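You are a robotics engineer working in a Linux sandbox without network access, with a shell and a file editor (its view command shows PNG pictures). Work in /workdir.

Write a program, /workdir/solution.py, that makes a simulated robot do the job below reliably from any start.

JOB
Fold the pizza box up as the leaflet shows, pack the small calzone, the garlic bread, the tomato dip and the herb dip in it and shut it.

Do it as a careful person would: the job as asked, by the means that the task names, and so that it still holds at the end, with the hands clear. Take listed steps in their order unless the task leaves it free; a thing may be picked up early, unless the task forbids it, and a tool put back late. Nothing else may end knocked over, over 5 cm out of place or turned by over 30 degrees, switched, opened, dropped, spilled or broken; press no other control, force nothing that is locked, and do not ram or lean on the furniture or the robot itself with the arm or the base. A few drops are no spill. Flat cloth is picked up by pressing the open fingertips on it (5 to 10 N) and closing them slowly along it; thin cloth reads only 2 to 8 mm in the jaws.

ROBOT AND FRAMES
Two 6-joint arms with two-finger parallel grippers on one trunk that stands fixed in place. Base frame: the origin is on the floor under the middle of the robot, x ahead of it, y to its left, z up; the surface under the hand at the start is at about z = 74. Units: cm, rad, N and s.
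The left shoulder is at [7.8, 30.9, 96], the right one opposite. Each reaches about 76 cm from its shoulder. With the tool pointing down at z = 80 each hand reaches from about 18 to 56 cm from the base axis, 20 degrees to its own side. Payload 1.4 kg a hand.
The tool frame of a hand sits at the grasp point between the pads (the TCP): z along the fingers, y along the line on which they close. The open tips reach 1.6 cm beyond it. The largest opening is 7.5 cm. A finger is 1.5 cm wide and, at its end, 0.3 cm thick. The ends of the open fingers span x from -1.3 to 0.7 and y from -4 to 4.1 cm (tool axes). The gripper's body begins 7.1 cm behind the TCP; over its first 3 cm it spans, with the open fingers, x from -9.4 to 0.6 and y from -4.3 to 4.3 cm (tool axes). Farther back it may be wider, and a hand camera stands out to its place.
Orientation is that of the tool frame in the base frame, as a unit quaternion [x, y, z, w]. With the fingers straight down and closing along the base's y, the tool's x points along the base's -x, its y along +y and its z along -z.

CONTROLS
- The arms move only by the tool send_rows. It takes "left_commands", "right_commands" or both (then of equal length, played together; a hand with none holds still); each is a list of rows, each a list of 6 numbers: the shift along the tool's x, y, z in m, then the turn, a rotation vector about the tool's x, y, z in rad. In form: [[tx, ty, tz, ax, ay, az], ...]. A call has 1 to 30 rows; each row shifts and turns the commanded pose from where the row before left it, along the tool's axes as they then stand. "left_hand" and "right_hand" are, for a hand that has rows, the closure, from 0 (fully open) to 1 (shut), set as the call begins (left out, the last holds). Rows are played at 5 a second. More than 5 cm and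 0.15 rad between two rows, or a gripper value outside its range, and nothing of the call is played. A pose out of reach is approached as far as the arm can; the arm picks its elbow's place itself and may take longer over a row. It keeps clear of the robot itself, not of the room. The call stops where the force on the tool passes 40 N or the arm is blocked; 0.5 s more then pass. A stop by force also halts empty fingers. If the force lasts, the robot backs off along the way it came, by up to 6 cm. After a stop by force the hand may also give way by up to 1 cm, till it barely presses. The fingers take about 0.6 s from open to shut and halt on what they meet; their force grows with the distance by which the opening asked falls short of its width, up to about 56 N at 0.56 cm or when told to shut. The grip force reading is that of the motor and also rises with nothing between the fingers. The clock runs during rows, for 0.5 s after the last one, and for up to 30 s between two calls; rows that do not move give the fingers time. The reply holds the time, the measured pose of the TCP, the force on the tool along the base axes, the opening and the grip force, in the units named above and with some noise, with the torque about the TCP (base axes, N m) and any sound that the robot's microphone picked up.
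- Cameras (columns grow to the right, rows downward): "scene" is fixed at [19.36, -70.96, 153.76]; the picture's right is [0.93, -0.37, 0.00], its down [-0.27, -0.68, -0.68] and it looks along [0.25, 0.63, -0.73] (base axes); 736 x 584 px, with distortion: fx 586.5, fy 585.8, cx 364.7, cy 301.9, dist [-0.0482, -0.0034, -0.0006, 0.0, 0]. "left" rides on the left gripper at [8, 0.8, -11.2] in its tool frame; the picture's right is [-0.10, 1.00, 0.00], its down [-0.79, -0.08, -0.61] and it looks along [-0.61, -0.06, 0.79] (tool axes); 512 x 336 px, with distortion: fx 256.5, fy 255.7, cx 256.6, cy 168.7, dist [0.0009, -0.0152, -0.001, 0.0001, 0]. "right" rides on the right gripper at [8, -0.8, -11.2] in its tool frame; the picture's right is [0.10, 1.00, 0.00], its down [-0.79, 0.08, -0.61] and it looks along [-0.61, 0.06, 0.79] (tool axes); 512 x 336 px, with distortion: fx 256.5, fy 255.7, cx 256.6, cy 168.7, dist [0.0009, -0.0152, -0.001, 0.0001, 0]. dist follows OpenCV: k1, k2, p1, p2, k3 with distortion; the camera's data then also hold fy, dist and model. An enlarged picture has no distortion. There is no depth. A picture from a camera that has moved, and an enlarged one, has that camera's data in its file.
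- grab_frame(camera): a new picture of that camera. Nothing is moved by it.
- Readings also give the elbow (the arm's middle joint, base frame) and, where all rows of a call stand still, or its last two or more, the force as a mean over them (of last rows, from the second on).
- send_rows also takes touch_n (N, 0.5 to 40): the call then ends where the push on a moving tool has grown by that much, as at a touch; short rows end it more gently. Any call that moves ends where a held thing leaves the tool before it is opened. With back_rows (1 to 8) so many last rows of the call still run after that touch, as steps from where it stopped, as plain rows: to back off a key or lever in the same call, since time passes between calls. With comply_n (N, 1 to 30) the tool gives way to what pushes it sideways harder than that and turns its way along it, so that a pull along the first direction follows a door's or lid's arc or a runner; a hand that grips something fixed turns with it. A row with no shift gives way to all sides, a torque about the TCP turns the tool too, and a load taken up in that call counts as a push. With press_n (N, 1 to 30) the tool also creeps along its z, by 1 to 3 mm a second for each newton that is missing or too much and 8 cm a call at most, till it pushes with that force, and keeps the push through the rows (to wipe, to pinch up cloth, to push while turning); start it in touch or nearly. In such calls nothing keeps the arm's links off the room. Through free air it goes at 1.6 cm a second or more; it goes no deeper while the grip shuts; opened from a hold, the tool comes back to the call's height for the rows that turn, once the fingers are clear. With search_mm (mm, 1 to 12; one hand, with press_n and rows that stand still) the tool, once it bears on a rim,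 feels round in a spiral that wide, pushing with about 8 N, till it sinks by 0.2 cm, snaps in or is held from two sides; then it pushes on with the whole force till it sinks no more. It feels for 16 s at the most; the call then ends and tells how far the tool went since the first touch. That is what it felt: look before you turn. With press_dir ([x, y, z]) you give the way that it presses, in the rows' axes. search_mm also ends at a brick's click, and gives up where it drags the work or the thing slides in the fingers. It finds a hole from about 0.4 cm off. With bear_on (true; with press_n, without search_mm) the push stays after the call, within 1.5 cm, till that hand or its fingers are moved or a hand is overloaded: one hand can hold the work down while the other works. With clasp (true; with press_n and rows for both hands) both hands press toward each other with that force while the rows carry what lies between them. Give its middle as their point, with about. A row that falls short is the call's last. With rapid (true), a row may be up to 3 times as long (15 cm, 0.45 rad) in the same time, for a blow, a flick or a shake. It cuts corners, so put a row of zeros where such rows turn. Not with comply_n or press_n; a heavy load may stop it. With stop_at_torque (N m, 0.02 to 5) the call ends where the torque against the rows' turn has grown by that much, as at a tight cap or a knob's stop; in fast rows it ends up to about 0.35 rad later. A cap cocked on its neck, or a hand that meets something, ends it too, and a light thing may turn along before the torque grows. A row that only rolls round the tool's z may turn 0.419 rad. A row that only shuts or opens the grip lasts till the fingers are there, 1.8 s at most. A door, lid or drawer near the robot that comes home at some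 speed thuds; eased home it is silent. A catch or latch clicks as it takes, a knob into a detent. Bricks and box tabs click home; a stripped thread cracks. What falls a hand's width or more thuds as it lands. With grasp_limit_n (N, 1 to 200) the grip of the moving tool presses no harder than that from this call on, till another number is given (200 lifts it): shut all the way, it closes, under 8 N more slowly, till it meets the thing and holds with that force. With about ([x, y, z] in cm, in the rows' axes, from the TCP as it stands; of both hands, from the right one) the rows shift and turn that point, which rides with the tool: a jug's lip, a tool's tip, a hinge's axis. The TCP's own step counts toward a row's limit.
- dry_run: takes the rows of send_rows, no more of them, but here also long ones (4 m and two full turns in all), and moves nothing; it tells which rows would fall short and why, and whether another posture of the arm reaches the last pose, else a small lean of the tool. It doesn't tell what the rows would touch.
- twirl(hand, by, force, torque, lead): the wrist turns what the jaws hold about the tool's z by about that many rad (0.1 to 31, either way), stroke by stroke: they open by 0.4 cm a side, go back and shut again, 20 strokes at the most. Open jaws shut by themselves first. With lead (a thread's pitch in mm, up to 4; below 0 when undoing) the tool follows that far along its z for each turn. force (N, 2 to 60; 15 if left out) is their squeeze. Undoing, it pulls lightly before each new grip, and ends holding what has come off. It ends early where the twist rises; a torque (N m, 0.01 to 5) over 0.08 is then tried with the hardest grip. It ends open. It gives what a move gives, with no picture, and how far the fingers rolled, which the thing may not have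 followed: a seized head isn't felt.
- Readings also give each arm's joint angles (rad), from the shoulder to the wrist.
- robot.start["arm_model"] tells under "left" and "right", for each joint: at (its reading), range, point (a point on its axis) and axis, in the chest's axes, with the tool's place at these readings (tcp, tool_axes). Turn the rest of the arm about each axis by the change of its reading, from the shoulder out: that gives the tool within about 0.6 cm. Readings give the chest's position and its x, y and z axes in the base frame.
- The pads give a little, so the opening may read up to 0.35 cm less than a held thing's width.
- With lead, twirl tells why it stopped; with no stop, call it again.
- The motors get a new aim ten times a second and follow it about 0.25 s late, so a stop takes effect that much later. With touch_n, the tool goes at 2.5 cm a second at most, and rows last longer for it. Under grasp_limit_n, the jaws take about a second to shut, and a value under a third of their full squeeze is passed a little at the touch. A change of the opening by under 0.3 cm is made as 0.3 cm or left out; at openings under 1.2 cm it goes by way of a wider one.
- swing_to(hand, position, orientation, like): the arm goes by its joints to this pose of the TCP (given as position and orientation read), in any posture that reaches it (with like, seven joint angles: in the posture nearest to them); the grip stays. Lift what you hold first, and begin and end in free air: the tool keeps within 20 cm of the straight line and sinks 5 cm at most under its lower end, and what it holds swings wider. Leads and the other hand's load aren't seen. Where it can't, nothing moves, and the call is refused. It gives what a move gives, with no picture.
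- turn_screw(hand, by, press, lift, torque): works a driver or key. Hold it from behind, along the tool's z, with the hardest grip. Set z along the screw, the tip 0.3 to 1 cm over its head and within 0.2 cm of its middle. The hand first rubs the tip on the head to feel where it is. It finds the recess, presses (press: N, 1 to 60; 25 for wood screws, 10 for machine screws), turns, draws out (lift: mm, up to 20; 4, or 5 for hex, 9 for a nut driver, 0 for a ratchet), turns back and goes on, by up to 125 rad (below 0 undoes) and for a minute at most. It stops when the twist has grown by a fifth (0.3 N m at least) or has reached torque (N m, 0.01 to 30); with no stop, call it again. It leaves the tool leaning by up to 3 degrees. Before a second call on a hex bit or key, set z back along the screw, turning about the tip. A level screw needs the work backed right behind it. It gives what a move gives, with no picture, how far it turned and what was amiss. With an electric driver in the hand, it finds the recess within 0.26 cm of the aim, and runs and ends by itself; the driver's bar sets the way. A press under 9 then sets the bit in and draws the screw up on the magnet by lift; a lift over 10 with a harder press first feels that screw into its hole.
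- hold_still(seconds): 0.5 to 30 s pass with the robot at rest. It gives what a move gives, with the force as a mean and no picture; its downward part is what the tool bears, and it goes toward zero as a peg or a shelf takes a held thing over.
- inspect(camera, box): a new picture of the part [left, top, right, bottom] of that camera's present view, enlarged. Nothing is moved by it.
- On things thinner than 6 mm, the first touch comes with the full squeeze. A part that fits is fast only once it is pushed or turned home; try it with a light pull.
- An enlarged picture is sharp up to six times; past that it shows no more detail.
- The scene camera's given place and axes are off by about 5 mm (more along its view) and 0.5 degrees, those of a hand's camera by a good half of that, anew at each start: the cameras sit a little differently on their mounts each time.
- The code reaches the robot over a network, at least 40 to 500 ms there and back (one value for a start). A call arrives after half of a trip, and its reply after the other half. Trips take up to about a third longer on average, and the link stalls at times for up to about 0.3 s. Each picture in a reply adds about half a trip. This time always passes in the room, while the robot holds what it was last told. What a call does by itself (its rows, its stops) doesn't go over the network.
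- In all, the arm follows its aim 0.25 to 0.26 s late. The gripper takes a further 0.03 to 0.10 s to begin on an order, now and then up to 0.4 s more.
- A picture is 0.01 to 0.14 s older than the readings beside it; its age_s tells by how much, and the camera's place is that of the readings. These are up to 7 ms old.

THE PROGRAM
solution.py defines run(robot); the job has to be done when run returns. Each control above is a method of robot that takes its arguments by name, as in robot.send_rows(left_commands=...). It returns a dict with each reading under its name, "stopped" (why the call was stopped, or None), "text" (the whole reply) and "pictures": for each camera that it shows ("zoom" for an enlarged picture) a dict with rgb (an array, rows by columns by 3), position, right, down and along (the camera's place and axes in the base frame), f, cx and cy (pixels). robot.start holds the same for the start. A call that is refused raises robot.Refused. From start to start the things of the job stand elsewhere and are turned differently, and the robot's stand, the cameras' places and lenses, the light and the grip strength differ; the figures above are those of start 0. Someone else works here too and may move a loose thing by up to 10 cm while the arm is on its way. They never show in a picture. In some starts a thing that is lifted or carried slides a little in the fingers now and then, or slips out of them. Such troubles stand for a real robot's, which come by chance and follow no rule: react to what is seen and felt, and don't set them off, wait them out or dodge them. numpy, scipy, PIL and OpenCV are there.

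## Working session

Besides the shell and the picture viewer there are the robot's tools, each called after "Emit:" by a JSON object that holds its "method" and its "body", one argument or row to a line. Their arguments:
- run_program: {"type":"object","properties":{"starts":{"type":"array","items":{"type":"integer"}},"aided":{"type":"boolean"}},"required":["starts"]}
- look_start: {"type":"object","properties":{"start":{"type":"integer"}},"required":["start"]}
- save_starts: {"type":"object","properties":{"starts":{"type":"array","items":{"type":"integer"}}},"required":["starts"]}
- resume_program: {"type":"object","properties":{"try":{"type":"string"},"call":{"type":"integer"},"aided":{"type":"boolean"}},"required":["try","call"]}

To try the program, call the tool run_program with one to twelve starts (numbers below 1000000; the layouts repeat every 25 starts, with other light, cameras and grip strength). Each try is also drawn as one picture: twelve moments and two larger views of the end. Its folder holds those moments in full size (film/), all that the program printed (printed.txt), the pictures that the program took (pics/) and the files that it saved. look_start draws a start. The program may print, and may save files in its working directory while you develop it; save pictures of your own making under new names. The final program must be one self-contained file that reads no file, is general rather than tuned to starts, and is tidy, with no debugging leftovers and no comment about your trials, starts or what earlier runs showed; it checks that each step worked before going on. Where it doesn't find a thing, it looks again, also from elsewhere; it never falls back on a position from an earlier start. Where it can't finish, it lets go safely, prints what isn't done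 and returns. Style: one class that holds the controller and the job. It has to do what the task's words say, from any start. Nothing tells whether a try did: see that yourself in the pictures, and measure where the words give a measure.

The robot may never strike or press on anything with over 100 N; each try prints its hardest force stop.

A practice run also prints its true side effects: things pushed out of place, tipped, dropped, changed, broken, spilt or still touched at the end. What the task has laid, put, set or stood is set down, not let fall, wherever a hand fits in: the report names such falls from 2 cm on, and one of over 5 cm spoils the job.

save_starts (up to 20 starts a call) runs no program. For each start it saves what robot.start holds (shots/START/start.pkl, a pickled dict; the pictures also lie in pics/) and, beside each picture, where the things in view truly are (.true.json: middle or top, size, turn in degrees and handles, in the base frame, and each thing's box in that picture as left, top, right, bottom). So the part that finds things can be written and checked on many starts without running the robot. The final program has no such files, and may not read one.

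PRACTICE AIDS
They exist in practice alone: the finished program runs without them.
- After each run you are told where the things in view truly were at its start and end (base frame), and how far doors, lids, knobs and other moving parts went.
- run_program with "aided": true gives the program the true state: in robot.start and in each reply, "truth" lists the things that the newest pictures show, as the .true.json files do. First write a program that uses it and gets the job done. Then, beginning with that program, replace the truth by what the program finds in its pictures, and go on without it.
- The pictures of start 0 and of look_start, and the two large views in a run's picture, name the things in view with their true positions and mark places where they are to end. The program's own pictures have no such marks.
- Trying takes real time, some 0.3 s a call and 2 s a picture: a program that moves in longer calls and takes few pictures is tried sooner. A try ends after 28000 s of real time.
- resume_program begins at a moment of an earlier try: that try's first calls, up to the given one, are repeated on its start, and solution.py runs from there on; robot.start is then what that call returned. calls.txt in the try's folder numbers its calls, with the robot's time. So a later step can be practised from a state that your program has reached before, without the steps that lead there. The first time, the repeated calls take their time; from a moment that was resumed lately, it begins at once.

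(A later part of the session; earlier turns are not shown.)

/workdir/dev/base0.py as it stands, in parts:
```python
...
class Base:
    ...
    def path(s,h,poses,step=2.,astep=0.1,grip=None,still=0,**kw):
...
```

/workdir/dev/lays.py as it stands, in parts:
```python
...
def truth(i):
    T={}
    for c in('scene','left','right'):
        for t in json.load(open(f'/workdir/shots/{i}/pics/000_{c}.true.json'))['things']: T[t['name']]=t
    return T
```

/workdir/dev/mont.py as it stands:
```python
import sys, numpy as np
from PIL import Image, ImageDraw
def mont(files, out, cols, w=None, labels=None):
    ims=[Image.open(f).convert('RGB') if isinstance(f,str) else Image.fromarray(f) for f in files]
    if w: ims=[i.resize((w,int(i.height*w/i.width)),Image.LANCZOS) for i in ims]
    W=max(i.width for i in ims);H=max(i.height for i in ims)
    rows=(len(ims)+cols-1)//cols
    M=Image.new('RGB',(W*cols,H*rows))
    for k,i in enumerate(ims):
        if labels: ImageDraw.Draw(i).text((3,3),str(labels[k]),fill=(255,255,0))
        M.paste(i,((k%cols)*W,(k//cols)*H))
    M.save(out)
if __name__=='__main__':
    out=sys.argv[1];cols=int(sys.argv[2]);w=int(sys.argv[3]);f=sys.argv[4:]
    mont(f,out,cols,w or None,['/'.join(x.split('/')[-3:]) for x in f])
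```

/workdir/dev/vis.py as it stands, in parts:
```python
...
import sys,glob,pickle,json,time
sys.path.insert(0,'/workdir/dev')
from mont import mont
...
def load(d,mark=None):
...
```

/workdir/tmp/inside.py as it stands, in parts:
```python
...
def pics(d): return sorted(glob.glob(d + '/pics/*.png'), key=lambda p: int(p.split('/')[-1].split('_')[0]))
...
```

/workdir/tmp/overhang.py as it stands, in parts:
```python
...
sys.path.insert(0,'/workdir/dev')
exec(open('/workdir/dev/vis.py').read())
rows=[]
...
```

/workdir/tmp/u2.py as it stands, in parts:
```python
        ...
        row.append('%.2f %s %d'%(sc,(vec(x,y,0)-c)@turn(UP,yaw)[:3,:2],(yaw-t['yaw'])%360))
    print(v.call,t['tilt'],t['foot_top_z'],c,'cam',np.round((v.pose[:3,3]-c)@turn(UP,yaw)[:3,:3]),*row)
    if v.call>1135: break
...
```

Emit:
{"method": "run_program", "body": {
  "starts": [144,116],
  "aided": true
}}

```text
start 144: the program ran to its end; ended at 1892 s after 1549 calls; force stops 0; side effects: none; picture: runs/094_start144/film.png
truly, at the start (base frame, cm): pizza box middle [50.5, -18.0, 74.1], turned 6.0 degrees; small calzone middle [55.3, 47.6, 76.5], turned -83.0 degrees; pizza box inside top [50.4, -17.9, 74.3], turned 6.0 degrees; garlic bread middle [56.8, 34.4, 76.2], turned -83.0 degrees; tomato dip middle [41.4, -53.7, 75.5], turned -66.0 degrees; herb dip middle [51.1, -47.0, 75.5], turned -86.0 degrees; serving board middle [55.9, 41.6, 74.5], turned -173.0 degrees; pizza box left side middle [38.4, -19.2, 74.1], turned to 0.0 degrees (shut 90.0, open 0.0); pizza box left front ear middle [39.6, -31.9, 74.1], turned to -0.0 degrees (shut 90.0, open 0.0); pizza box left back ear middle [37.2, -6.7, 74.1], turned to 0.0 degrees (shut 90.0, open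 0.0); pizza box front wall middle [51.7, -30.6, 74.1], turned to -0.0 degrees (shut 90.0, open 0.0); pizza box wall top middle [51.9, -33.4, 74.1], turned to -0.0 degrees (shut 90.0, open 0.0); pizza box inner wall middle [52.2, -36.1, 74.1], turned to 0.0 degrees (shut 90.0, open 0.0); pizza box lid flap middle [47.0, 18.2, 74.1], turned to 0.0 degrees (shut 90.0, open 0.0); pizza box back wall middle [49.2, -5.5, 74.1], turned to -0.0 degrees (shut 90.0, open 0.0); pizza box left lid wing middle [37.0, 5.8, 74.1], turned to 0.0 degrees (shut 90.0, open 0.0)
truly, at the end (base frame, cm): pizza box middle [40.9, -11.9, 74.1], turned 7.0 degrees; small calzone middle [41.8, 53.1, 76.4], turned 7.0 degrees; garlic bread middle [56.8, 34.4, 76.2], turned -83.0 degrees; tomato dip middle [41.4, -53.7, 75.5], turned -66.0 degrees; herb dip middle [51.1, -47.0, 75.5], turned -86.0 degrees; pizza box lid flap middle [37.0, 21.9, 82.2], turned to 57.9 degrees (shut 90.0, open 0.0); pizza box wall top middle [42.1, -21.7, 79.1], turned to 88.9 degrees (shut 90.0, open 0.0); pizza box front wall middle [42.1, -22.0, 76.6], turned to 89.4 degrees (shut 90.0, open 0.0); pizza box left lid wing middle [29.0, 10.9, 79.3], turned to 88.1 degrees (shut 90.0, open 0.0); pizza box left side middle [31.3, -13.0, 76.6], turned to 89.2 degrees (shut 90.0, open 0.0); pizza box lid middle [38.1, 12.2, 77.4], turned to 12.5 degrees (shut 90.0, open 0.0); serving board middle [55.9, 41.6, 74.5], turned -173.0 degrees; pizza box right lid wing middle [47.3, 13.1, 79.3], turned to 88.3 degrees (shut 90.0, open 0.0); pizza box right side middle [50.6, -10.8, 76.6], turned to 89.2 degrees (shut 90.0, open 0.0); pizza box left back ear middle [32.9, -3.0, 76.6], turned to 91.7 degrees (shut 90.0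, open 0.0); pizza box back wall middle [39.5, 0.7, 74.3], turned to 4.6 degrees (shut 90.0, open 0.0)
truly, parts that move: pizza box left side turns from 90 (shut) to 0 (open) degrees: 0 at the start, 0 to 142.8 on the way, 89.2 at the end; pizza box left front ear turns from 90 (shut) to 0 (open) degrees: -0 at the start, -31.7 to 138.5 on the way, 89.6 at the end; pizza box left back ear turns from 90 (shut) to 0 (open) degrees: 0 at the start, -14.6 to 153.5 on the way, 91.7 at the end; pizza box front wall turns from 90 (shut) to 0 (open) degrees: -0 at the start, -0 to 93.7 on the way, 89.4 at the end; pizza box wall top turns from 90 (shut) to 0 (open) degrees: -0 at the start, -1.6 to 98.3 on the way, 88.9 at the end; pizza box inner wall turns from 90 (shut) to 0 (open) degrees: 0 at the start, -1.5 to 109.6 on the way, 90.2 at the end; pizza box lid flap turns from 90 (shut) to 0 (open) degrees: 0 at the start, -20.6 to 108.8 on the way, 57.9 at the end; pizza box back wall turns from 90 (shut) to 0 (open) degrees: -0 at the start, -1.6 to 25.8 on the way, 4.6 at the end
The calzone slipped out of the fingers.
Could not pack the calzone: the calzone is not found.
Could not pack the calzone: the calzone cannot be taken.
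Could not pack the calzone: the calzone cannot be taken.

start 116: the program ran to its end; ended at 2180 s after 1697 calls; force stops 0; side effects: none; picture: runs/094_start116/film.png
truly, at the start (base frame, cm): pizza box middle [53.2, 2.7, 74.1], turned 24.0 degrees; small calzone middle [68.3, 44.4, 76.5], turned 142.0 degrees; pizza box inside top [53.1, 2.8, 74.3], turned 24.0 degrees; garlic bread middle [57.9, 52.5, 76.2], turned 142.0 degrees; tomato dip middle [53.0, -25.7, 75.5], turned 99.0 degrees; herb dip middle [65.2, -33.5, 75.5], turned -94.0 degrees; pizza box lid flap middle [38.5, 35.9, 74.1], turned to 0.0 degrees (shut 90.0, open 0.0); pizza box lid middle [43.2, 25.3, 74.1], turned to 0.0 degrees (shut 90.0, open 0.0); serving board middle [63.6, 48.2, 74.5], turned 52.0 degrees; pizza box right lid wing middle [53.3, 30.1, 74.1], turned to 0.0 degrees (shut 90.0, open 0.0); pizza box left lid wing middle [32.9, 21.1, 74.1], turned to 0.0 degrees (shut 90.0, open 0.0); pizza box left front ear middle [47.3, -13.9, 74.1], turned to -0.0 degrees (shut 90.0, open 0.0)
truly, at the end (base frame, cm): pizza box middle [41.1, -10.7, 74.1], turned 6.0 degrees; pizza box inside top [41.1, -10.5, 74.3], turned 6.0 degrees; pizza box left front ear middle [35.4, -21.2, 76.6], turned to 89.6 degrees (shut 90.0, open 0.0); pizza box wall top middle [42.1, -20.5, 79.1], turned to 88.5 degrees (shut 90.0, open 0.0); pizza box front wall middle [42.2, -20.8, 76.6], turned to 89.4 degrees (shut 90.0, open 0.0); pizza box inner wall middle [42.1, -20.1, 76.7], turned to 90.7 degrees (shut 90.0, open 0.0); pizza box lid flap middle [42.1, -19.7, 76.4], turned to 85.3 degrees (shut 90.0, open 0.0); pizza box left side middle [31.5, -11.7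, 76.6], turned to 89.6 degrees (shut 90.0, open 0.0); pizza box left lid wing middle [31.8, -11.3, 76.8], turned to 88.2 degrees (shut 90.0, open 0.0); pizza box lid middle [41.0, -10.0, 78.7], turned to 94.4 degrees (shut 90.0, open 0.0); pizza box right lid wing middle [50.2, -9.2, 76.8], turned to 88.2 degrees (shut 90.0, open 0.0); pizza box right side middle [50.7, -9.6, 76.6], turned to 89.6 degrees (shut 90.0, open 0.0); serving board middle [60.8, 47.5, 74.5], turned 52.0 degrees; pizza box back wall middle [40.0, -0.5, 76.6], turned to 87.5 degrees (shut 90.0, open 0.0)
truly, parts that move: pizza box lid flap turns from 90 (shut) to 0 (open) degrees: 0 at the start, -21.1 to 113 on the way, 85.3 at the end; pizza box lid turns from 90 (shut) to 0 (open) degrees: 0 at the start, -1.5 to 94.4 on the way, 94.4 at the end; pizza box right lid wing turns from 90 (shut) to 0 (open) degrees: 0 at the start, -0.7 to 148.3 on the way, 88.2 at the end; pizza box left lid wing turns from 90 (shut) to 0 (open) degrees: 0 at the start, -0.2 to 148.1 on the way, 88.2 at the end; pizza box left front ear turns from 90 (shut) to 0 (open) degrees: -0 at the start, -28.2 to 145.4 on the way, 89.6 at the end; pizza box left back ear turns from 90 (shut) to 0 (open) degrees: 0 at the start, -19.1 to 161.7 on the way, 89.5 at the end; pizza box back wall turns from 90 (shut) to 0 (open) degrees: -0 at the start, -3.9 to 90.7 on the way, 87.5 at the end; pizza box right back ear turns from 90 (shut) to 0 (open) degrees: 0 at the start, -23.6 to 155.5 on the way, 94.5 at the end
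Could not roll the front wall: a pose is out of reach.
```

```bash
cd /workdir && awk '/== fold_flap|== fold_wings|== crease/{f=1} f' runs/094_start144/log.txt | tail -50 | cut -c1-200; echo; grep -n "place\|FAIL\|==" runs/094_start116/log.txt | cut -c1-160 | head -40
```

```text
carry calzone 1.9 0.6 2.3 [3.9 4.65 6.9 6.9 6.9 ]
spot calzone 0.94 [59.41 10.44 112. ] 0.0 ^
carry calzone 2.1 0.7 2.6 [3.86 5.24 9.36 9.36 9.36]
spot calzone 0.81 [59.05 10.72 112. ] 0.0 ^
 picked 4.1 N l [20.7 19.2 0.4] e [-0.1 -0.1 -0.1] F [0 1 6] w4.81
 set l [7.2 60.4 0.5] e [-0.4 -0.2 0.1] F [-4 -1 10] w4.79
spot calzone 0.89 [40.36 49.34 180. ] 0.0 ^
spot calzone 0.23 [37.48 59.26 0. ] 0.0 
spot calzone 0.36 [40.38 60.24 0. ] 0.0 ^
spot calzone 0.34 [39.74 60.4 0. ] 0.0 ^
FAIL 1218 pack:2483 set_upright:2394 locate:1364 RuntimeError: the calzone is not found
 end
spot calzone 0.45 [40.06 58.64 180. ] 0.0 ^
carry calzone 0.2 2.2 4.1 [4.17 7.22 16.27 13.99 9.88]
spot calzone 0.47 [40.18 58.12 180. ] 0.0 ^
 picked 0.2 N l [7. 69.8 0.4] e [-0.2 -0. -0.1] F [1 0 -1] w3.32
spot calzone 0.57 [40.54 58.16 180. ] 0.0 ^
carry calzone 0.1 2.2 3.8 [4.2 7.24 16.28 13.99 9.86]
spot calzone 0.51 [40.18 57.8 180. ] 0.0 ^
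 picked 0.2 N l [7.5 69.1 0.5] e [-0. -0.2 -0.1] F [1 0 0] w3.19
spot calzone 0.39 [40.38 57.04 180. ] 0.0 ^
spot calzone 0.45 [40.22 57.46 180. ] 0.0 ^
carry calzone 0.3 1.8 4.5 [4.17 8.22 20.27 16.56 9.88]
spot calzone 0.49 [40.34 57.1 180. ] 0.0 ^
 picked 0.8 N l [7.3 68.6 0.6] e [0.1 -0. 0.1] F [0 0 0] w3.02
spot calzone 0.43 [40.54 56.02 180. ] 0.0 ^
carry calzone 0.1 2.6 5.5 [4.2 7.25 16.31 14.03 9.92]
spot calzone 0.59 [40.34 56.46 180. ] 0.0 ^
 picked 0.7 N l [7.6 67.3 0.7] e [0.3 0.1 0.1] F [0 0 -1] w3.19
FAIL 1393 pack:2480 move_item:2334 pick:2329 RuntimeError: the calzone cannot be taken
 end
spot calzone 0.41 [40.38 55.22 180. ] 0.0 ^
carry calzone 0.2 3.6 4.8 [4.2 8.23 20.25 16.51 9.8 ]
spot calzone 0.48 [40.5 55.18 180. ] 0.0 ^
 picked 0.1 N l [6.6 66.6 0.3] e [-0.2 -0.1 -0.3] F [0 0 0] w3.19
spot calzone 0.51 [40.7 54.74 180. ] 0.0 ^
carry calzone 0.4 4.9 4.3 [4.26 7.29 16.32 14.01 9.88]
spot calzone 0.49 [40.34 54.22 180. ] 0.0 ^
 picked 0.1 N l [7.1 66.3 0.7] e [0.2 0.1 0. ] F [0 1 -1] w3.17
spot calzone 0.38 [40.38 53.94 180. ] 0.0 ^
spot calzone 0.50 [40.38 54.62 180. ] 0.0 ^
carry calzone 0.3 2.5 4.0 [4.09 7.16 16.23 13.96 9.86]
spot calzone 0.52 [40.18 54.1 180. ] 0.0 ^
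 picked 0.2 N l [6.8 66. 0.2] e [-0.2 -0. -0.3] F [-1 0 1] w3.04
spot calzone 0.49 [40.54 53.82 180. ] 0.0 ^
carry calzone 0.1 3.4 3.8 [4.2 7.24 16.28 13.99 9.86]
spot calzone 0.49 [40.5 53.78 180. ] 0.0 ^
 picked 0.2 N l [7. 65.3 0.5] e [0.2 0.1 -0.1] F [-2 -1 0] w3.17
FAIL 1526 pack:2480 move_item:2334 pick:2329 RuntimeError: the calzone cannot be taken
 end

5:== calibrate: call 81, 124 s, real 111
11:== find_things: call 102, 162 s, real 139
18:== make_room: call 145, 228 s, real 193
36:place [43.5 -9. 22. ] cost 4.0+0.0 22
40:place [43.5 -9. 6. ] cost 2.3+0.0 21
44:== start_sides: call 425, 550 s, real 845
45:place [42. -9. 10.] cost 2.3+0.0 7
50:place [43.5 -3. 21. ] cost 1.8+0.0 21
56:place [42. -3. 9.] cost 2.7+0.0 12
60:== raise_sides: call 632, 810 s, real 1280
66:== fold_back_ears: call 690, 889 s, real 1381
70:place [42. -5. 4.] cost 1.1+0.0 17
94:FAIL 903 roll_front:2186 back_off:951 follow:924 course:921 solve_true:251 RuntimeError: a pose is out of reach
99:== roll_front: call 957, 1190 s, real 1875
100:place [42. -3. 12.] cost 1.2+0.0 7
103:place [42. -3. 12.] cost 1.2+0.0 7
106:== set_back_ears: call 1018, 1280 s, real 2042
107:place [43. -14.5 15. ] cost 1.5+0.0 22
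111:place [43. -17. 19.] cost 0.0+0.0 7
116:place [44. -20. 17.] cost 0.8+0.0 7
121:== fold_wings: call 1153, 1501 s, real 2480
122:place [43. -9.5 13. ] cost 0.6+0.0 12
126:place [43. -12. 5.] cost 1.0+0.0 12
129:== fold_flap: call 1211, 1592 s, real 2636
161:== calzone: call 1413, 1833 s, real 2847
168:== garlic: call 1473, 1900 s, real 2914
176:== tomato: call 1527, 1967 s, real 2968
184:== herb: call 1585, 2034 s, real 3021
204:== shut: call 1697, 2180 s, real 3244
```

```bash
cd /workdir && sed -n 500,728p src/f_steps.py
```

```text
                self.follow(hand, way.poses[6])
                self.back_off(hand, 2)
                self.follow(self.holder, self.held_at, pace=1)
                self.folds[name] = 88
                self.look(hand, 'back', 'lid', name)

    def fold_flap(self):
        hand = self.rear_hand
        for _ in self.until({'flap': 45}):
            self.raise_lid()
            self.hold_front()
            way = self.bring((40, -12, 13), self.flap_way, aloft=True)
            self.push(self.holder, -8 * UP)
            self.travel(hand, way.poses[0], OPEN)
            self.follow(hand, way.poses[1])
            self.settle(hand, .3)
            self.take(hand)
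            self.follow(hand, way.poses[2:4])
            self.settle(hand, .3)
            self.wait(8)
            self.note('over', hand, pic=True)
            self.follow(hand, way.poses[4:7])
            self.release(hand)
            self.follow(hand, way.poses[7])
            self.folds.update(back=10, lid=20, flap=58)
            self.look(hand, *LID[:3])
        self.hold_front()
        self.bring_for_shutting()
        self.let_go(6, 3)
        self.rest(hand)
        self.look(self.front_hand, 'back', 'lid')

    # ------------------------------------------------------------ packing

    def holds(self, hand):
        return self.reading[hand + '_grip_width'] > self.arms[hand].width + .3

    def close_on(self, item, way):
        """Lowers the hand around an item, for domed food till it touches down, and shuts it gently."""
        hand, grasp, size = way.hand, way.poses[1], item.size[1]
        opening = size + (.9 if way.handier is None else 1.7)
        self.follow(hand, shift(0, 0, .9) @ grasp, pace=1)
        self.settle(hand, .25)
        self.follow(hand, grasp, width=opening, pace=.4)
        if item.taken_at:
            self.settle(hand, .2)
        else:
            self.push(hand, -4 * UP)
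            self.slacken(hand)
            self.push(hand, -3 * UP)
        width = self.grip(hand, size - 2.2, rows=12, grasp_limit_n=item.squeeze)
        self.note('picked %.1f N' % self.reading[hand + '_finger_force'], hand)
        return self.holds(hand) and width < opening - .7

    def pick(self, name, hand, plan):
        """Looks at an item and takes it lightly, on the way that the plan gives; returns that way."""
        for again in range(4):
            before = self.places[name]
            self.locate(name, hand)
            item, steady = self.items[name], again and apart(before, self.places[name]) < .6
            if self.to_edge(name) < JUTTING + 1:
                self.set_place(name, shift(0, 0, -BOARD.size[2]) @ self.places[name])
            way = plan()
            self.travel(hand, way.poses[0], OPEN)
            self.settle(hand, .25)
            seen = self.spot(name, self.view(hand), 9)
            if (2 if seen is None else apart(seen, self.places[name])) > (4 if steady else 1.3):
                continue
            if self.close_on(item, way):
                return way
            self.release(hand)
            self.follow(hand, way.poses[0])
        raise RuntimeError('the %s cannot be taken' % name)

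    def move_item(self, name, hand, target):
        """Picks an item up and sets it down at a pose, unless it slips out on the way."""
        self.rest(OTHER[hand])
        way = self.pick(name, hand, lambda: self.moving_way(name, hand, target))
        (above, down), self.lost_at = way.setting.poses, {hand: self.tip(hand)}
        route = np.concatenate([way.poses[1:], way.carrying.poses, [shift(0, 0, 1.2) @ down]])
        try:
            for poses in (route[1], route[2:-1], route[-1]):
                self.follow(hand, poses, 0, pace=2.5)
                self.settle(hand, .3)
                if not self.holds(hand):
                    print('The %s slipped out of the fingers.' % name)
                    self.fallen.add(name)
                    self.set_place(name, on_table(*self.lost_at[hand][:2]))
                    self.grip(hand, OPEN)
                    return self.lift_off(hand)
            self.follow(hand, shift(0, 0, -.1) @ down, pace=.4)
        except RuntimeError:
            reached = np.linalg.norm((route - self.pose(hand))[:, :3, 3], axis=1).argmin()
            self.holder, self.held_at = hand, route[reached::-1]
            raise
        self.note('set', hand)
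        self.release(hand, way.setting.width)
        self.follow(hand, above)
        self.set_place(name, way.target)

    def free_spots(self, name, hand):
        """Spots on the table where a hand has room to put an item: the nearest first."""
        spots = GRID[cv2.erode(np.uint8(self.bare_table), np.ones((19, 19))) > 0]
        spots = spots[(spots[:, 0] > self.table_edge + 5)
                      & (np.linalg.norm((spots - self.arms[hand].point[0])[:, :2], axis=1) < 52)]
        for solid in self.solids([name])[1:]:
            spots = spots[block_distance(solid, spots) > 7]
        return spots[np.linalg.norm(spots - self.places[name][:3, 3], axis=1).argsort()]

    def turning_way(self, name, hand):
        """A way to turn the calzone over where it lies, else on a free spot to which it can be carried."""
        with contextlib.suppress(RuntimeError):
            return self.upending_way(hand, self.places[name], 5)
        ways = []
        for (x, y, _), yaw in itertools.product(self.free_spots(name, hand)[:2400:80], range(0, 360, 45)):
            with contextlib.suppress(RuntimeError):
                ways.append(self.upending_way(hand, on_table(x, y, yaw), 7))
        for way in sorted(ways, key=lambda way: way.cost + apart(way.place, self.places[name]) / 10)[:20]:
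            with contextlib.suppress(RuntimeError):
                if not self.moving_way(name, hand, way.place).setting.yaw:
                    return way
        return None

    def set_upright(self, name, hand):
        """A calzone that has fallen on its back is turned the right way up."""
        while self.items[name] is UPTURNED and self.turnings < 8:
            self.turnings += 1
            way = self.turning_way(name, hand)
            if way is None:
                return
            if way.place is self.places[name]:
                self.travel(hand, way.poses[0], 0)
                self.follow(hand, way.poses[1])
                self.settle(hand, .2)
                self.follow(hand, way.poses[2:], pace=.5)
            else:
                self.move_item(name, hand, way.place)
            self.locate(name, hand)

    def make_room(self):
        """Sets dips that stand where the box will be worked on aside."""
        dips = [name for name, item in ITEMS.items() if item.round]
        for name in sorted(dips, key=lambda name: -abs(self.places[name][1, 3])):
            for _ in range(3):
                x, y, _ = self.places[name][:3, 3]
                if x > 62 or abs(y) > 45:
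                    break
                hand = self.side_of(name)
                spots = [spot for spot in self.free_spots(name, hand) if spot[1] * np.sign(y) > 50]
                if not spots:
                    break
                self.move_item(name, hand, shift(spots[0]))
                self.locate(name, hand)
        for hand in HANDS:
            self.rest(hand)

    def grasp_cost(self, name, *gone):
        ways = self.grasps(name, self.side_of(name), gone)
        return ways[0].cost if ways else 99

    def on_board(self):
        return [name for name in ITEMS if self.places[name][2, 3] > TABLE + BOARD.size[2] / 2]

    def to_edge(self, name):
        """For the calzone on the board, how far it is from its middle past its rim to the board's edge."""
        if self.items[name] is not ITEMS['calzone'] or name not in self.on_board():
            return np.inf
        _, heading, _, start = (np.linalg.inv(self.places['board']) @ self.places[name])[:2].T
        return ((BOARD.size[:2] / 2 - start * np.sign(heading)) / abs(heading).clip(.01)).min()

    def next_place(self, name, hand, target):
        """The calzone goes by way of the board's edge if it can: there a finger reaches below its rim."""
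        here = self.places[name]
        if not JUTTING + 1 < self.to_edge(name) < 12:
            return target
        edge = here @ shift(0, self.to_edge(name) - JUTTING, 0)
        try:
            self.moving_way(name, hand, edge)
            self.set_place(name, shift(0, 0, -BOARD.size[2]) @ edge)
            return edge if self.moving_way(name, hand, target).cost < 3.5 else target
        except RuntimeError:
            return target
        finally:
            self.set_place(name, here)

    def draw_board(self, hand, heading, distance):
        """Slides the board along the table, with the fingertips pressed on it."""
        self.rest(OTHER[hand])
        self.press(self.drawing_way(hand, heading), 21)
        start, force = self.tip(hand), 3 * heading - 21 * UP
        for share in (.5, .8, .8):
            missing = distance - (self.tip(hand) - start) @ heading
            self.follow(hand, shift(share * missing * heading) @ self.goal(hand), force, pace=.3)
            self.note('drawn', hand)
        self.release(hand, 0)
        self.lift_off(hand)

    def bring_in_reach(self, name, hand):
        """Food at the end of the reach is drawn nearer with its board, by less than 4 cm in all."""
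        for _ in range(3):
            self.find_board(name, [self.locate(food, hand) for food in self.on_board()])
            if self.board_drawn > 2.3 or self.grasp_cost(name, *ITEMS) < 4.2:
                return
            before = self.places[name]
            toward = unit((self.arms[hand].point[0] - before[:3, 3]) * (1, 1, 0))
            self.draw_board(hand, toward, 3.8 - self.board_drawn)
            self.locate(name, hand)
            self.board_drawn += apart(before, self.places[name])

    def pack(self, name):
        hand, item = self.side_of(name), ITEMS[name]
        if name in self.on_board() and (name == 'calzone' or self.grasp_cost(name, *ITEMS) > 4.2):
            self.bring_in_reach(name, hand)
        if name == 'calzone' and self.grasp_cost(name) > min(self.grasp_cost(name, 'garlic bread') + 3, 7):
            self.pack('garlic bread')
        for left in range(6, -1, -1):
            facing = self.box @ turn(UP, 180 * (self.front_hand == 'left'))
            target = facing @ shift(*item.place, CARD) @ turn(UP, 90)
            miss = np.linalg.inv(target) @ self.places[name]
            askew = 0 if item.round else 4 * abs(miss[1, 0])
            if max(np.linalg.norm(miss[:2, 3]), askew) < 1.5 + self.variety:
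                return
            if left:
                self.move_item(name, hand, self.next_place(name, hand, target))
                self.look(hand)
                self.locate(name, hand)
                self.set_upright(name, hand)
        raise RuntimeError('the %s does not get to its place' % name)
```

```bash
cd /workdir && awk '/== fold_flap/{f=1} f' runs/094_start144/log.txt | head -32 | cut -c1-200; echo; sed -n 86,99p runs/094_start116/log.txt | cut -c1-200; grep -n "def back_off" -A12 src/c_motion.py
```

```text
== fold_flap: call 981, 1248 s, real 2260
spot calzone 0.89 [55.08 47.9 276. ] 1.0 
spot garlic bread 0.83 [56.74 35.14 96. ] 1.0 
board [55.88 41.9 99. ]
carry-shift calzone 11.6 0.2 1.3 [5.04 5.04 5.04 5.04 5.04]
spot calzone 0.90 [55.08 48.06 276. ] 1.0 
carry calzone 5.7 6.9 5.2 [5.04 12.86 12.67 11.6 9.81]
spot calzone 0.88 [54.88 49.62 276. ] 1.0 
spot calzone 0.87 [55.24 47.58 276. ] 1.0 
carry calzone 5.9 6.9 5.3 [5.04 12.86 12.67 11.6 9.81]
spot calzone 0.89 [55.04 49.3 276. ] 1.0 
 picked 2.8 N l [20.3 57.5 1.9] e [0. -0.1 0. ] F [0 0 0] w5.00
!! 1027 stopped in row 30 (left hand): the held thing left the tool; the comma
!! 1029 stopped in row 1 (left hand): the held thing left the tool; the comman
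look 1042 0.75 [41.3 -11.6 7. ] rfe=98(90)
spot calzone 0.72 [59.73 9.16 288. ] 0.0 ^
carry calzone 2.7 0.8 3.0 [3.82 5.2 9.32 9.32 9.32]
spot calzone 0.93 [59.41 10.44 80. ] 0.0 ^
carry-shift calzone 12.4 3.5 2.0 [3.82 3.84 5.35 6.87 6.88]
spot calzone 0.68 [59.53 7.84 80. ] 0.0 ^
spot calzone 0.95 [59.41 10.28 76. ] 0.0 ^
carry-shift calzone 13.4 2.4 1.6 [4.24 4.24 4.24 4.24 4.24]
spot calzone 0.70 [59.53 10.88 84. ] 0.0 ^
 picked 4.1 N l [20.7 19. 1.4] e [0. -0.1 0.3] F [2 0 -1] w5.21
 set l [20.8 19. 1.1] e [0. -0. 0.2] F [0 0 1] w5.21
spot calzone 0.92 [59.41 10.44 116. ] 0.0 ^
carry calzone 1.9 0.6 3.0 [3.9 5.28 9.4 9.4 9.4 ]
carry calzone 1.9 0.6 2.9 [3.9 4.65 6.9 6.9 6.9 ]
carry calzone 1.9 0.6 2.3 [3.9 4.65 6.9 6.9 6.9 ]
spot calzone 0.94 [59.41 10.44 112. ] 0.0 ^
carry calzone 2.1 0.7 2.6 [3.86 5.24 9.36 9.36 9.36]
spot calzone 0.81 [59.05 10.72 112. ] 0.0 ^

rail at 5.5 7.8
 seat 875 r [-6.3 -10.2 1.5] e [-0.3 -0.4 -0.7] F [9 0 21] w0.92
 held 6.9 N 884 r [-5.9 -10.1 2.1] e [0.1 -0.3 -0.1] F [0 -1 0] w0.92
rail at 5.6 7.9
 seat 887 r [-6.1 -10.1 1.6] e [-0.1 -0.3 -0.6] F [3 0 19] w0.92
 held 9.4 N 896 r [-6. -10.2 2. ] e [-0. -0.3 -0.2] F [0 -1 0] w0.92
rail at 5.5 7.8
 seat 899 r [-6.3 -10.2 1.6] e [-0.3 -0.4 -0.6] F [4 0 18] w0.92
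FAIL 903 roll_front:2186 back_off:951 follow:924 course:921 solve_true:251 RuntimeError: a pose is out of reach
 end in=97
look 931 0.75 [41.8 -4.3 4.9] fr=89(90) to=94(82) in=95(97) lfe=83(90)
 top 948 r [-0.5 -9.6 4.7] e [-0.5 -0. -0.6] F [0 0 28] w7.51 to=90 in=89
look 957 0.70 [41.9 -4.4 4.9] fr=89(89) to=89(90) in=37(89) lfe=83(90)
== roll_front: call 957, 1190 s, real 1875
207:    def back_off(self, hand, distance):
208-        self.follow(hand, self.goal(hand) @ shift(0, 0, -distance), 0)
209-
210-    def settle(self, hand, within=.15):
211-        """Works the joints that friction holds off their goals closer to them."""
212-        arm = self.arms[hand]
213-        levers = jacobian(arm, arm.goal)[0, :3]
214-        for _ in range(4):
215-            miss = arm.goal - self.joints(hand)
216-            if not within < np.linalg.norm(levers @ miss) < 2.5:
217-                break
218-            matters = abs(miss) * np.linalg.norm(levers, axis=0).clip(10) > within / 2
219-            led = np.sign(miss) * arm.lead > .8
```

```bash
cd /workdir && export OMP_NUM_THREADS=1 && cat > tmp/v144.py <<'E'
import sys
sys.path.insert(0,'/workdir/dev')
exec(open('/workdir/dev/vis.py').read())
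J,V=load('/workdir/runs/094_start144')
ims=[]
for v in V:
    if 1060<v.call<1260 and v.camera=='left':
        t=v.truth.get('small calzone',{})
        print(v.call,t.get('centre'),t.get('yaw'),t.get('tilt'),t.get('foot_top_z'),t.get('t'))
        im=v.rgb.copy()
        im=cv2.resize(im,(480,315)); cv2.putText(im,'%d %s'%(v.call,v.camera),(5,20),0,.7,(255,0,0),2); ims.append(im)
ims=ims[-16:]
while len(ims)%4: ims.append(ims[0]*0)
cv2.imwrite('tmp/v144.png',np.vstack([np.hstack(ims[i:i+4]) for i in range(0,len(ims),4)])[...,::-1])
E
python3 tmp/v144.py
```

```text
1061 None None None None None
1110 None None None None None
1115 None None None None None
1118 None None None None None
1167 None None None None None
1182 None None None None None
1189 None None None None None
1196 None None None None None
1199 None None None None None
1208 None None None None None
1215 None None None None None
1218 None None None None None
1242 None None None None None
1249 None None None None None
1252 None None None None None
```

View /workdir/tmp/v144.png

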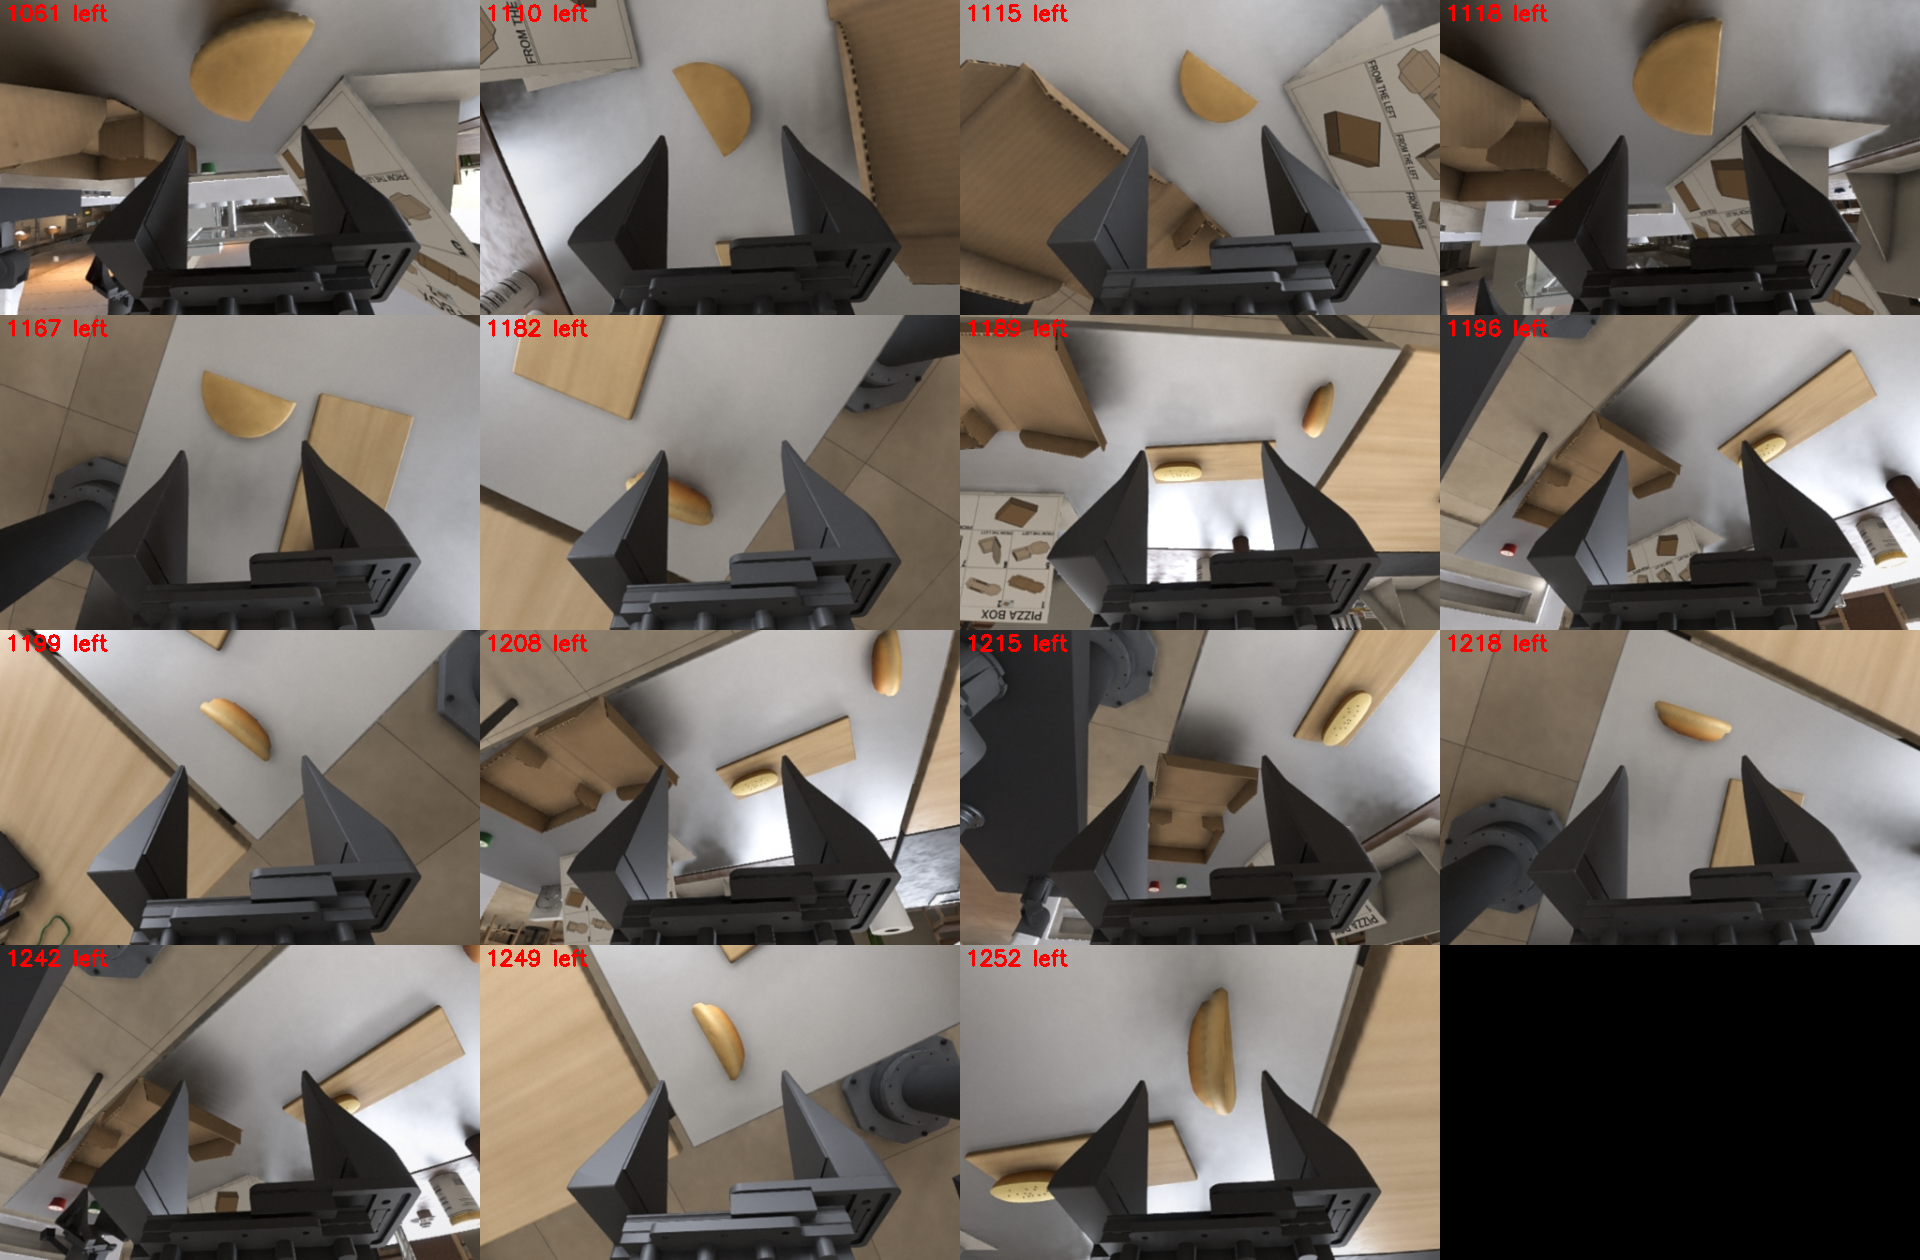

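```bash
cd /workdir && grep -n "UPENDING\|UPTURNED" src/*.py | cut -c1-170; grep -n "^UPENDING" -B2 -A4 src/*.py; sed -n '/def grasps/,$p' src/e_ways.py; sed -n '/^def oval/,/^def find_table/p' src/b_vision.py | head -130
```

```text
src/a_geom.py:420:UPTURNED = SimpleNamespace(**dict(
src/a_geom.py:430:UPENDING = ((5, 5), (5, .4), (1.6, .4), (1.3, 2), (.4, 3.3), (-1.5, 4.1), (-6.5, 4.3), (-9, 3.8), (-8, 8))
src/d_looking.py:214:        looks = [ITEMS[name], UPTURNED] if name == 'calzone' and name in self.fallen else [ITEMS[name]]
src/d_looking.py:254:        self.P('spot', name, '%.2f' % score, vec(*place), floor, '^' * (self.items[name] is UPTURNED))
src/e_ways.py:365:        options = [option([finger_pose(vec(0, y, z), -tilt, lean, roll) for y, z in UPENDING],
src/f_steps.py:625:        while self.items[name] is UPTURNED and self.turnings < 8:
src/f_steps.py:903:        if self.items['calzone'] is UPTURNED:
src/a_geom.py-428-
src/a_geom.py-429-# Turning the calzone over: y and z of the fingertips.
src/a_geom.py:430:UPENDING = ((5, 5), (5, .4), (1.6, .4), (1.3, 2), (.4, 3.3), (-1.5, 4.1), (-6.5, 4.3), (-9, 3.8), (-8, 8))
    def grasps(self, name, hand, gone=()):
        """The rated grasps of an item, once some others have gone."""
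        options = self.grasp_options(self.items[name])
        return self.rate(hand, options, self.solids([name, *gone]), self.places[name])

    def drawing_way(self, hand, heading):
        """Shut fingers press on the board beside the food, where it slides without turning."""
        board, options = self.places['board'], []
        across = np.cross(UP, heading) @ board[:3, :2]
        for point in itertools.product(np.linspace(-10, 10, 17), np.linspace(-3.75, 3.75, 7)):
            if all(block_distance(self.things[name], apply(board, (*point, 1.5))) > 1.2 for name in ITEMS):
                for way in self.press_options([point], BOARD.size[2], 0):
                    way.cost += (across @ point) ** 2 / 6 + 6 / min(BOARD.size[:2] / 2 - np.abs(point))
                    options.append(way)
        return self.best(hand, options, ['board'], frame=board)

    def setting_way(self, name, hand, grasp, target):
        """The hand sets an item down that it has taken at the pose grasp; it may land a little askew."""
        item, options = ITEMS[name], []
        for yaw, lean, tilt in itertools.product(
                range(0, 360, 15 if item.round else 180), range(-24, 25, 6), (-6, 0, 6)):
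            askew = spin(np.radians((tilt, lean, 0)), (-.5, 0, .3))
            pose = target @ turn(UP, yaw) @ np.linalg.inv(self.places[name]) @ grasp @ askew
            cost = (lean / 12) ** 2 + (tilt / 5) ** 2 + np.square(difference(grasp, pose)[3:]).sum() / 2
            options.append(option([shift(0, 0, 5) @ pose, pose], item.size[1] + 1.2, cost, yaw=yaw))
        return self.best(hand, options, [name], frame=np.eye(4))

    def carrying_way(self, name, hand, grasp, end):
        """The lowest way on which the hand takes an item from the pose grasp to above the pose end."""
        arm, size, shares = self.arms[hand], ITEMS[name].size, np.linspace(0, 1, 25)
        yaw, options = yaw_of(end @ np.linalg.inv(grasp)), []
        step = difference(grasp, turn(UP, -yaw, end[:3, 3]) @ end)
        aside = unit(np.cross(UP, step[:3]))
        for around in (yaw, yaw - 360 * np.sign(yaw)):
            straight = [nudge(nudge(grasp, step * share), np.radians(np.r_[0, 0, 0, around * share * UP]))
                        for share in shares]
            for bow, height, rising in itertools.product(
                    range(-21, 22, 7), (2, 5, 7.5, 10, 14, 18, 22), (0, .2, .4, .6)):
                profile = (2, height, height, min(height, 7.5))
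                heights, poses = np.interp(shares, (rising - .2, rising, .61, 1), profile), np.array(straight)
                poses[:, :3, 3] += np.c_[bow * np.sin(np.pi * shares), heights] @ [aside, UP]
                options.append(option(poses, size[1], heights.mean() / 3 + abs(bow) / 20))
        a, b, _ = size / 2 - 1.5
        middles = list(itertools.product((-a, 0, a), (-b, b), [1.5]))
        arm.load = np.c_[apply(np.linalg.inv(grasp) @ self.places[name], middles), np.full(6, 1.5)]
        try:
            return self.best(hand, options, [name], frame=np.eye(4))
        finally:
            arm.load = arm.load[:0]

    def moving_way(self, name, hand, target):
        """The best grasp of an item from which there are ways to carry it and to set it down."""
        for way in self.grasps(name, hand)[:60]:
            way.target = target if way.handier is None else self.places[name] @ way.handier
            with contextlib.suppress(RuntimeError):
                way.setting = self.setting_way(name, hand, way.poses[1], way.target)
                way.carrying = self.carrying_way(name, hand, way.poses[1], way.setting.poses[1])
                self.P('carry' if way.handier is None else 'carry-shift', name, '%.1f %.1f %.1f' % (way.cost, way.setting.cost, way.carrying.cost), way.carrying.poses[::6, 2, 3] - TABLE)
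                return way
        raise RuntimeError('no hand can get at the ' + name)

    def upending_way(self, hand, place, needed):
        """Shut fingers go under the rim of the upturned calzone and roll it over its straight side."""
        path = apply(place, [(0, y, 0) for y in (0, -4, -8)])
        room = min(block_distance(solid, path).min() for solid in self.solids(['calzone'])[1:])
        if min(room, path[:, 0].min() - self.table_edge) < needed:
            raise RuntimeError('there is no room to turn the calzone over')
        options = [option([finger_pose(vec(0, y, z), -tilt, lean, roll) for y, z in UPENDING],
                          cost=((55 - tilt) / 10) ** 2 + (lean / 30) ** 2, place=place)
                   for tilt, lean, roll in itertools.product((55, 47, 40), range(-30, 31, 15), (0, 180))]
        return self.best(hand, options, ['calzone'], frame=place)
```

```bash
cd /workdir && export OMP_NUM_THREADS=1 && cat tmp/widths.py; cat > tmp/t144.py <<'E'
import sys,pickle
P=pickle.load(open('/workdir/runs/094_start144/pics.pkl','rb'))
last=None
for c,_,r,T in P:
    if 980<c<1300 and T:
        k=[k for k in T if 'calzone' in k][0]; t=T[k]
        s=(t.get('centre'),t.get('yaw'),t.get('tilt'),t.get('foot_top_z'))
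        if s!=last: print(c,k,*s,t.get('size'))
        last=s
E
python3 tmp/t144.py
```

```text
import glob, sys, pickle, numpy as np
n=0
for d in sorted(sum((glob.glob('runs/%s_*'%r) for r in sys.argv[1:]),[])):
    S=pickle.load(open(d+'/sent.pkl','rb')); names=[l.split()[1][:3] for l in open(d+'/log.txt') if l.startswith('spot') or l.startswith(' picked')]
    L=open(d+'/log.txt').read().splitlines(); items=[L[i-1].split()[1][:3] for i,l in enumerate(L) if l.startswith(' picked')]
    k=-1; cur=None; out=[]
    for c,h,st,*_,w in S:
        if st[-2:]==['close_on','grip']: k+=1; cur=[w]; out.append((items[k],cur))
        elif cur is not None and st[-2:]==['move_item','follow'] and len(cur)<5: cur.append(w)
    n+=len(out)
    o=[(i,np.round(w,2).tolist()) for i,w in out if np.ptp(w)>.07]
    if o: print(d[5:],*o)
print(n)
981 calzone [55.3, 47.6, 76.5] -83.0 0 [75.0, 78.0] [10.4, 5.4, 3.0]
1040 calzone [59.2, 10.0, 75.4] -105.0 172 [73.1, 77.7] [10.4, 5.4, 3.0]
1110 calzone [59.1, 10.1, 75.4] -69.0 172 [73.1, 77.7] [10.4, 5.4, 3.0]
1167 calzone [40.8, 48.9, 75.4] 0.0 172 [73.1, 77.7] [10.4, 5.4, 3.0]
1182 calzone [41.2, 58.6, 76.4] 3.0 103 [73.5, 79.4] [10.4, 5.4, 3.0]
1281 calzone [41.3, 57.8, 76.4] 7.0 103 [73.5, 79.4] [10.4, 5.4, 3.0]
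```

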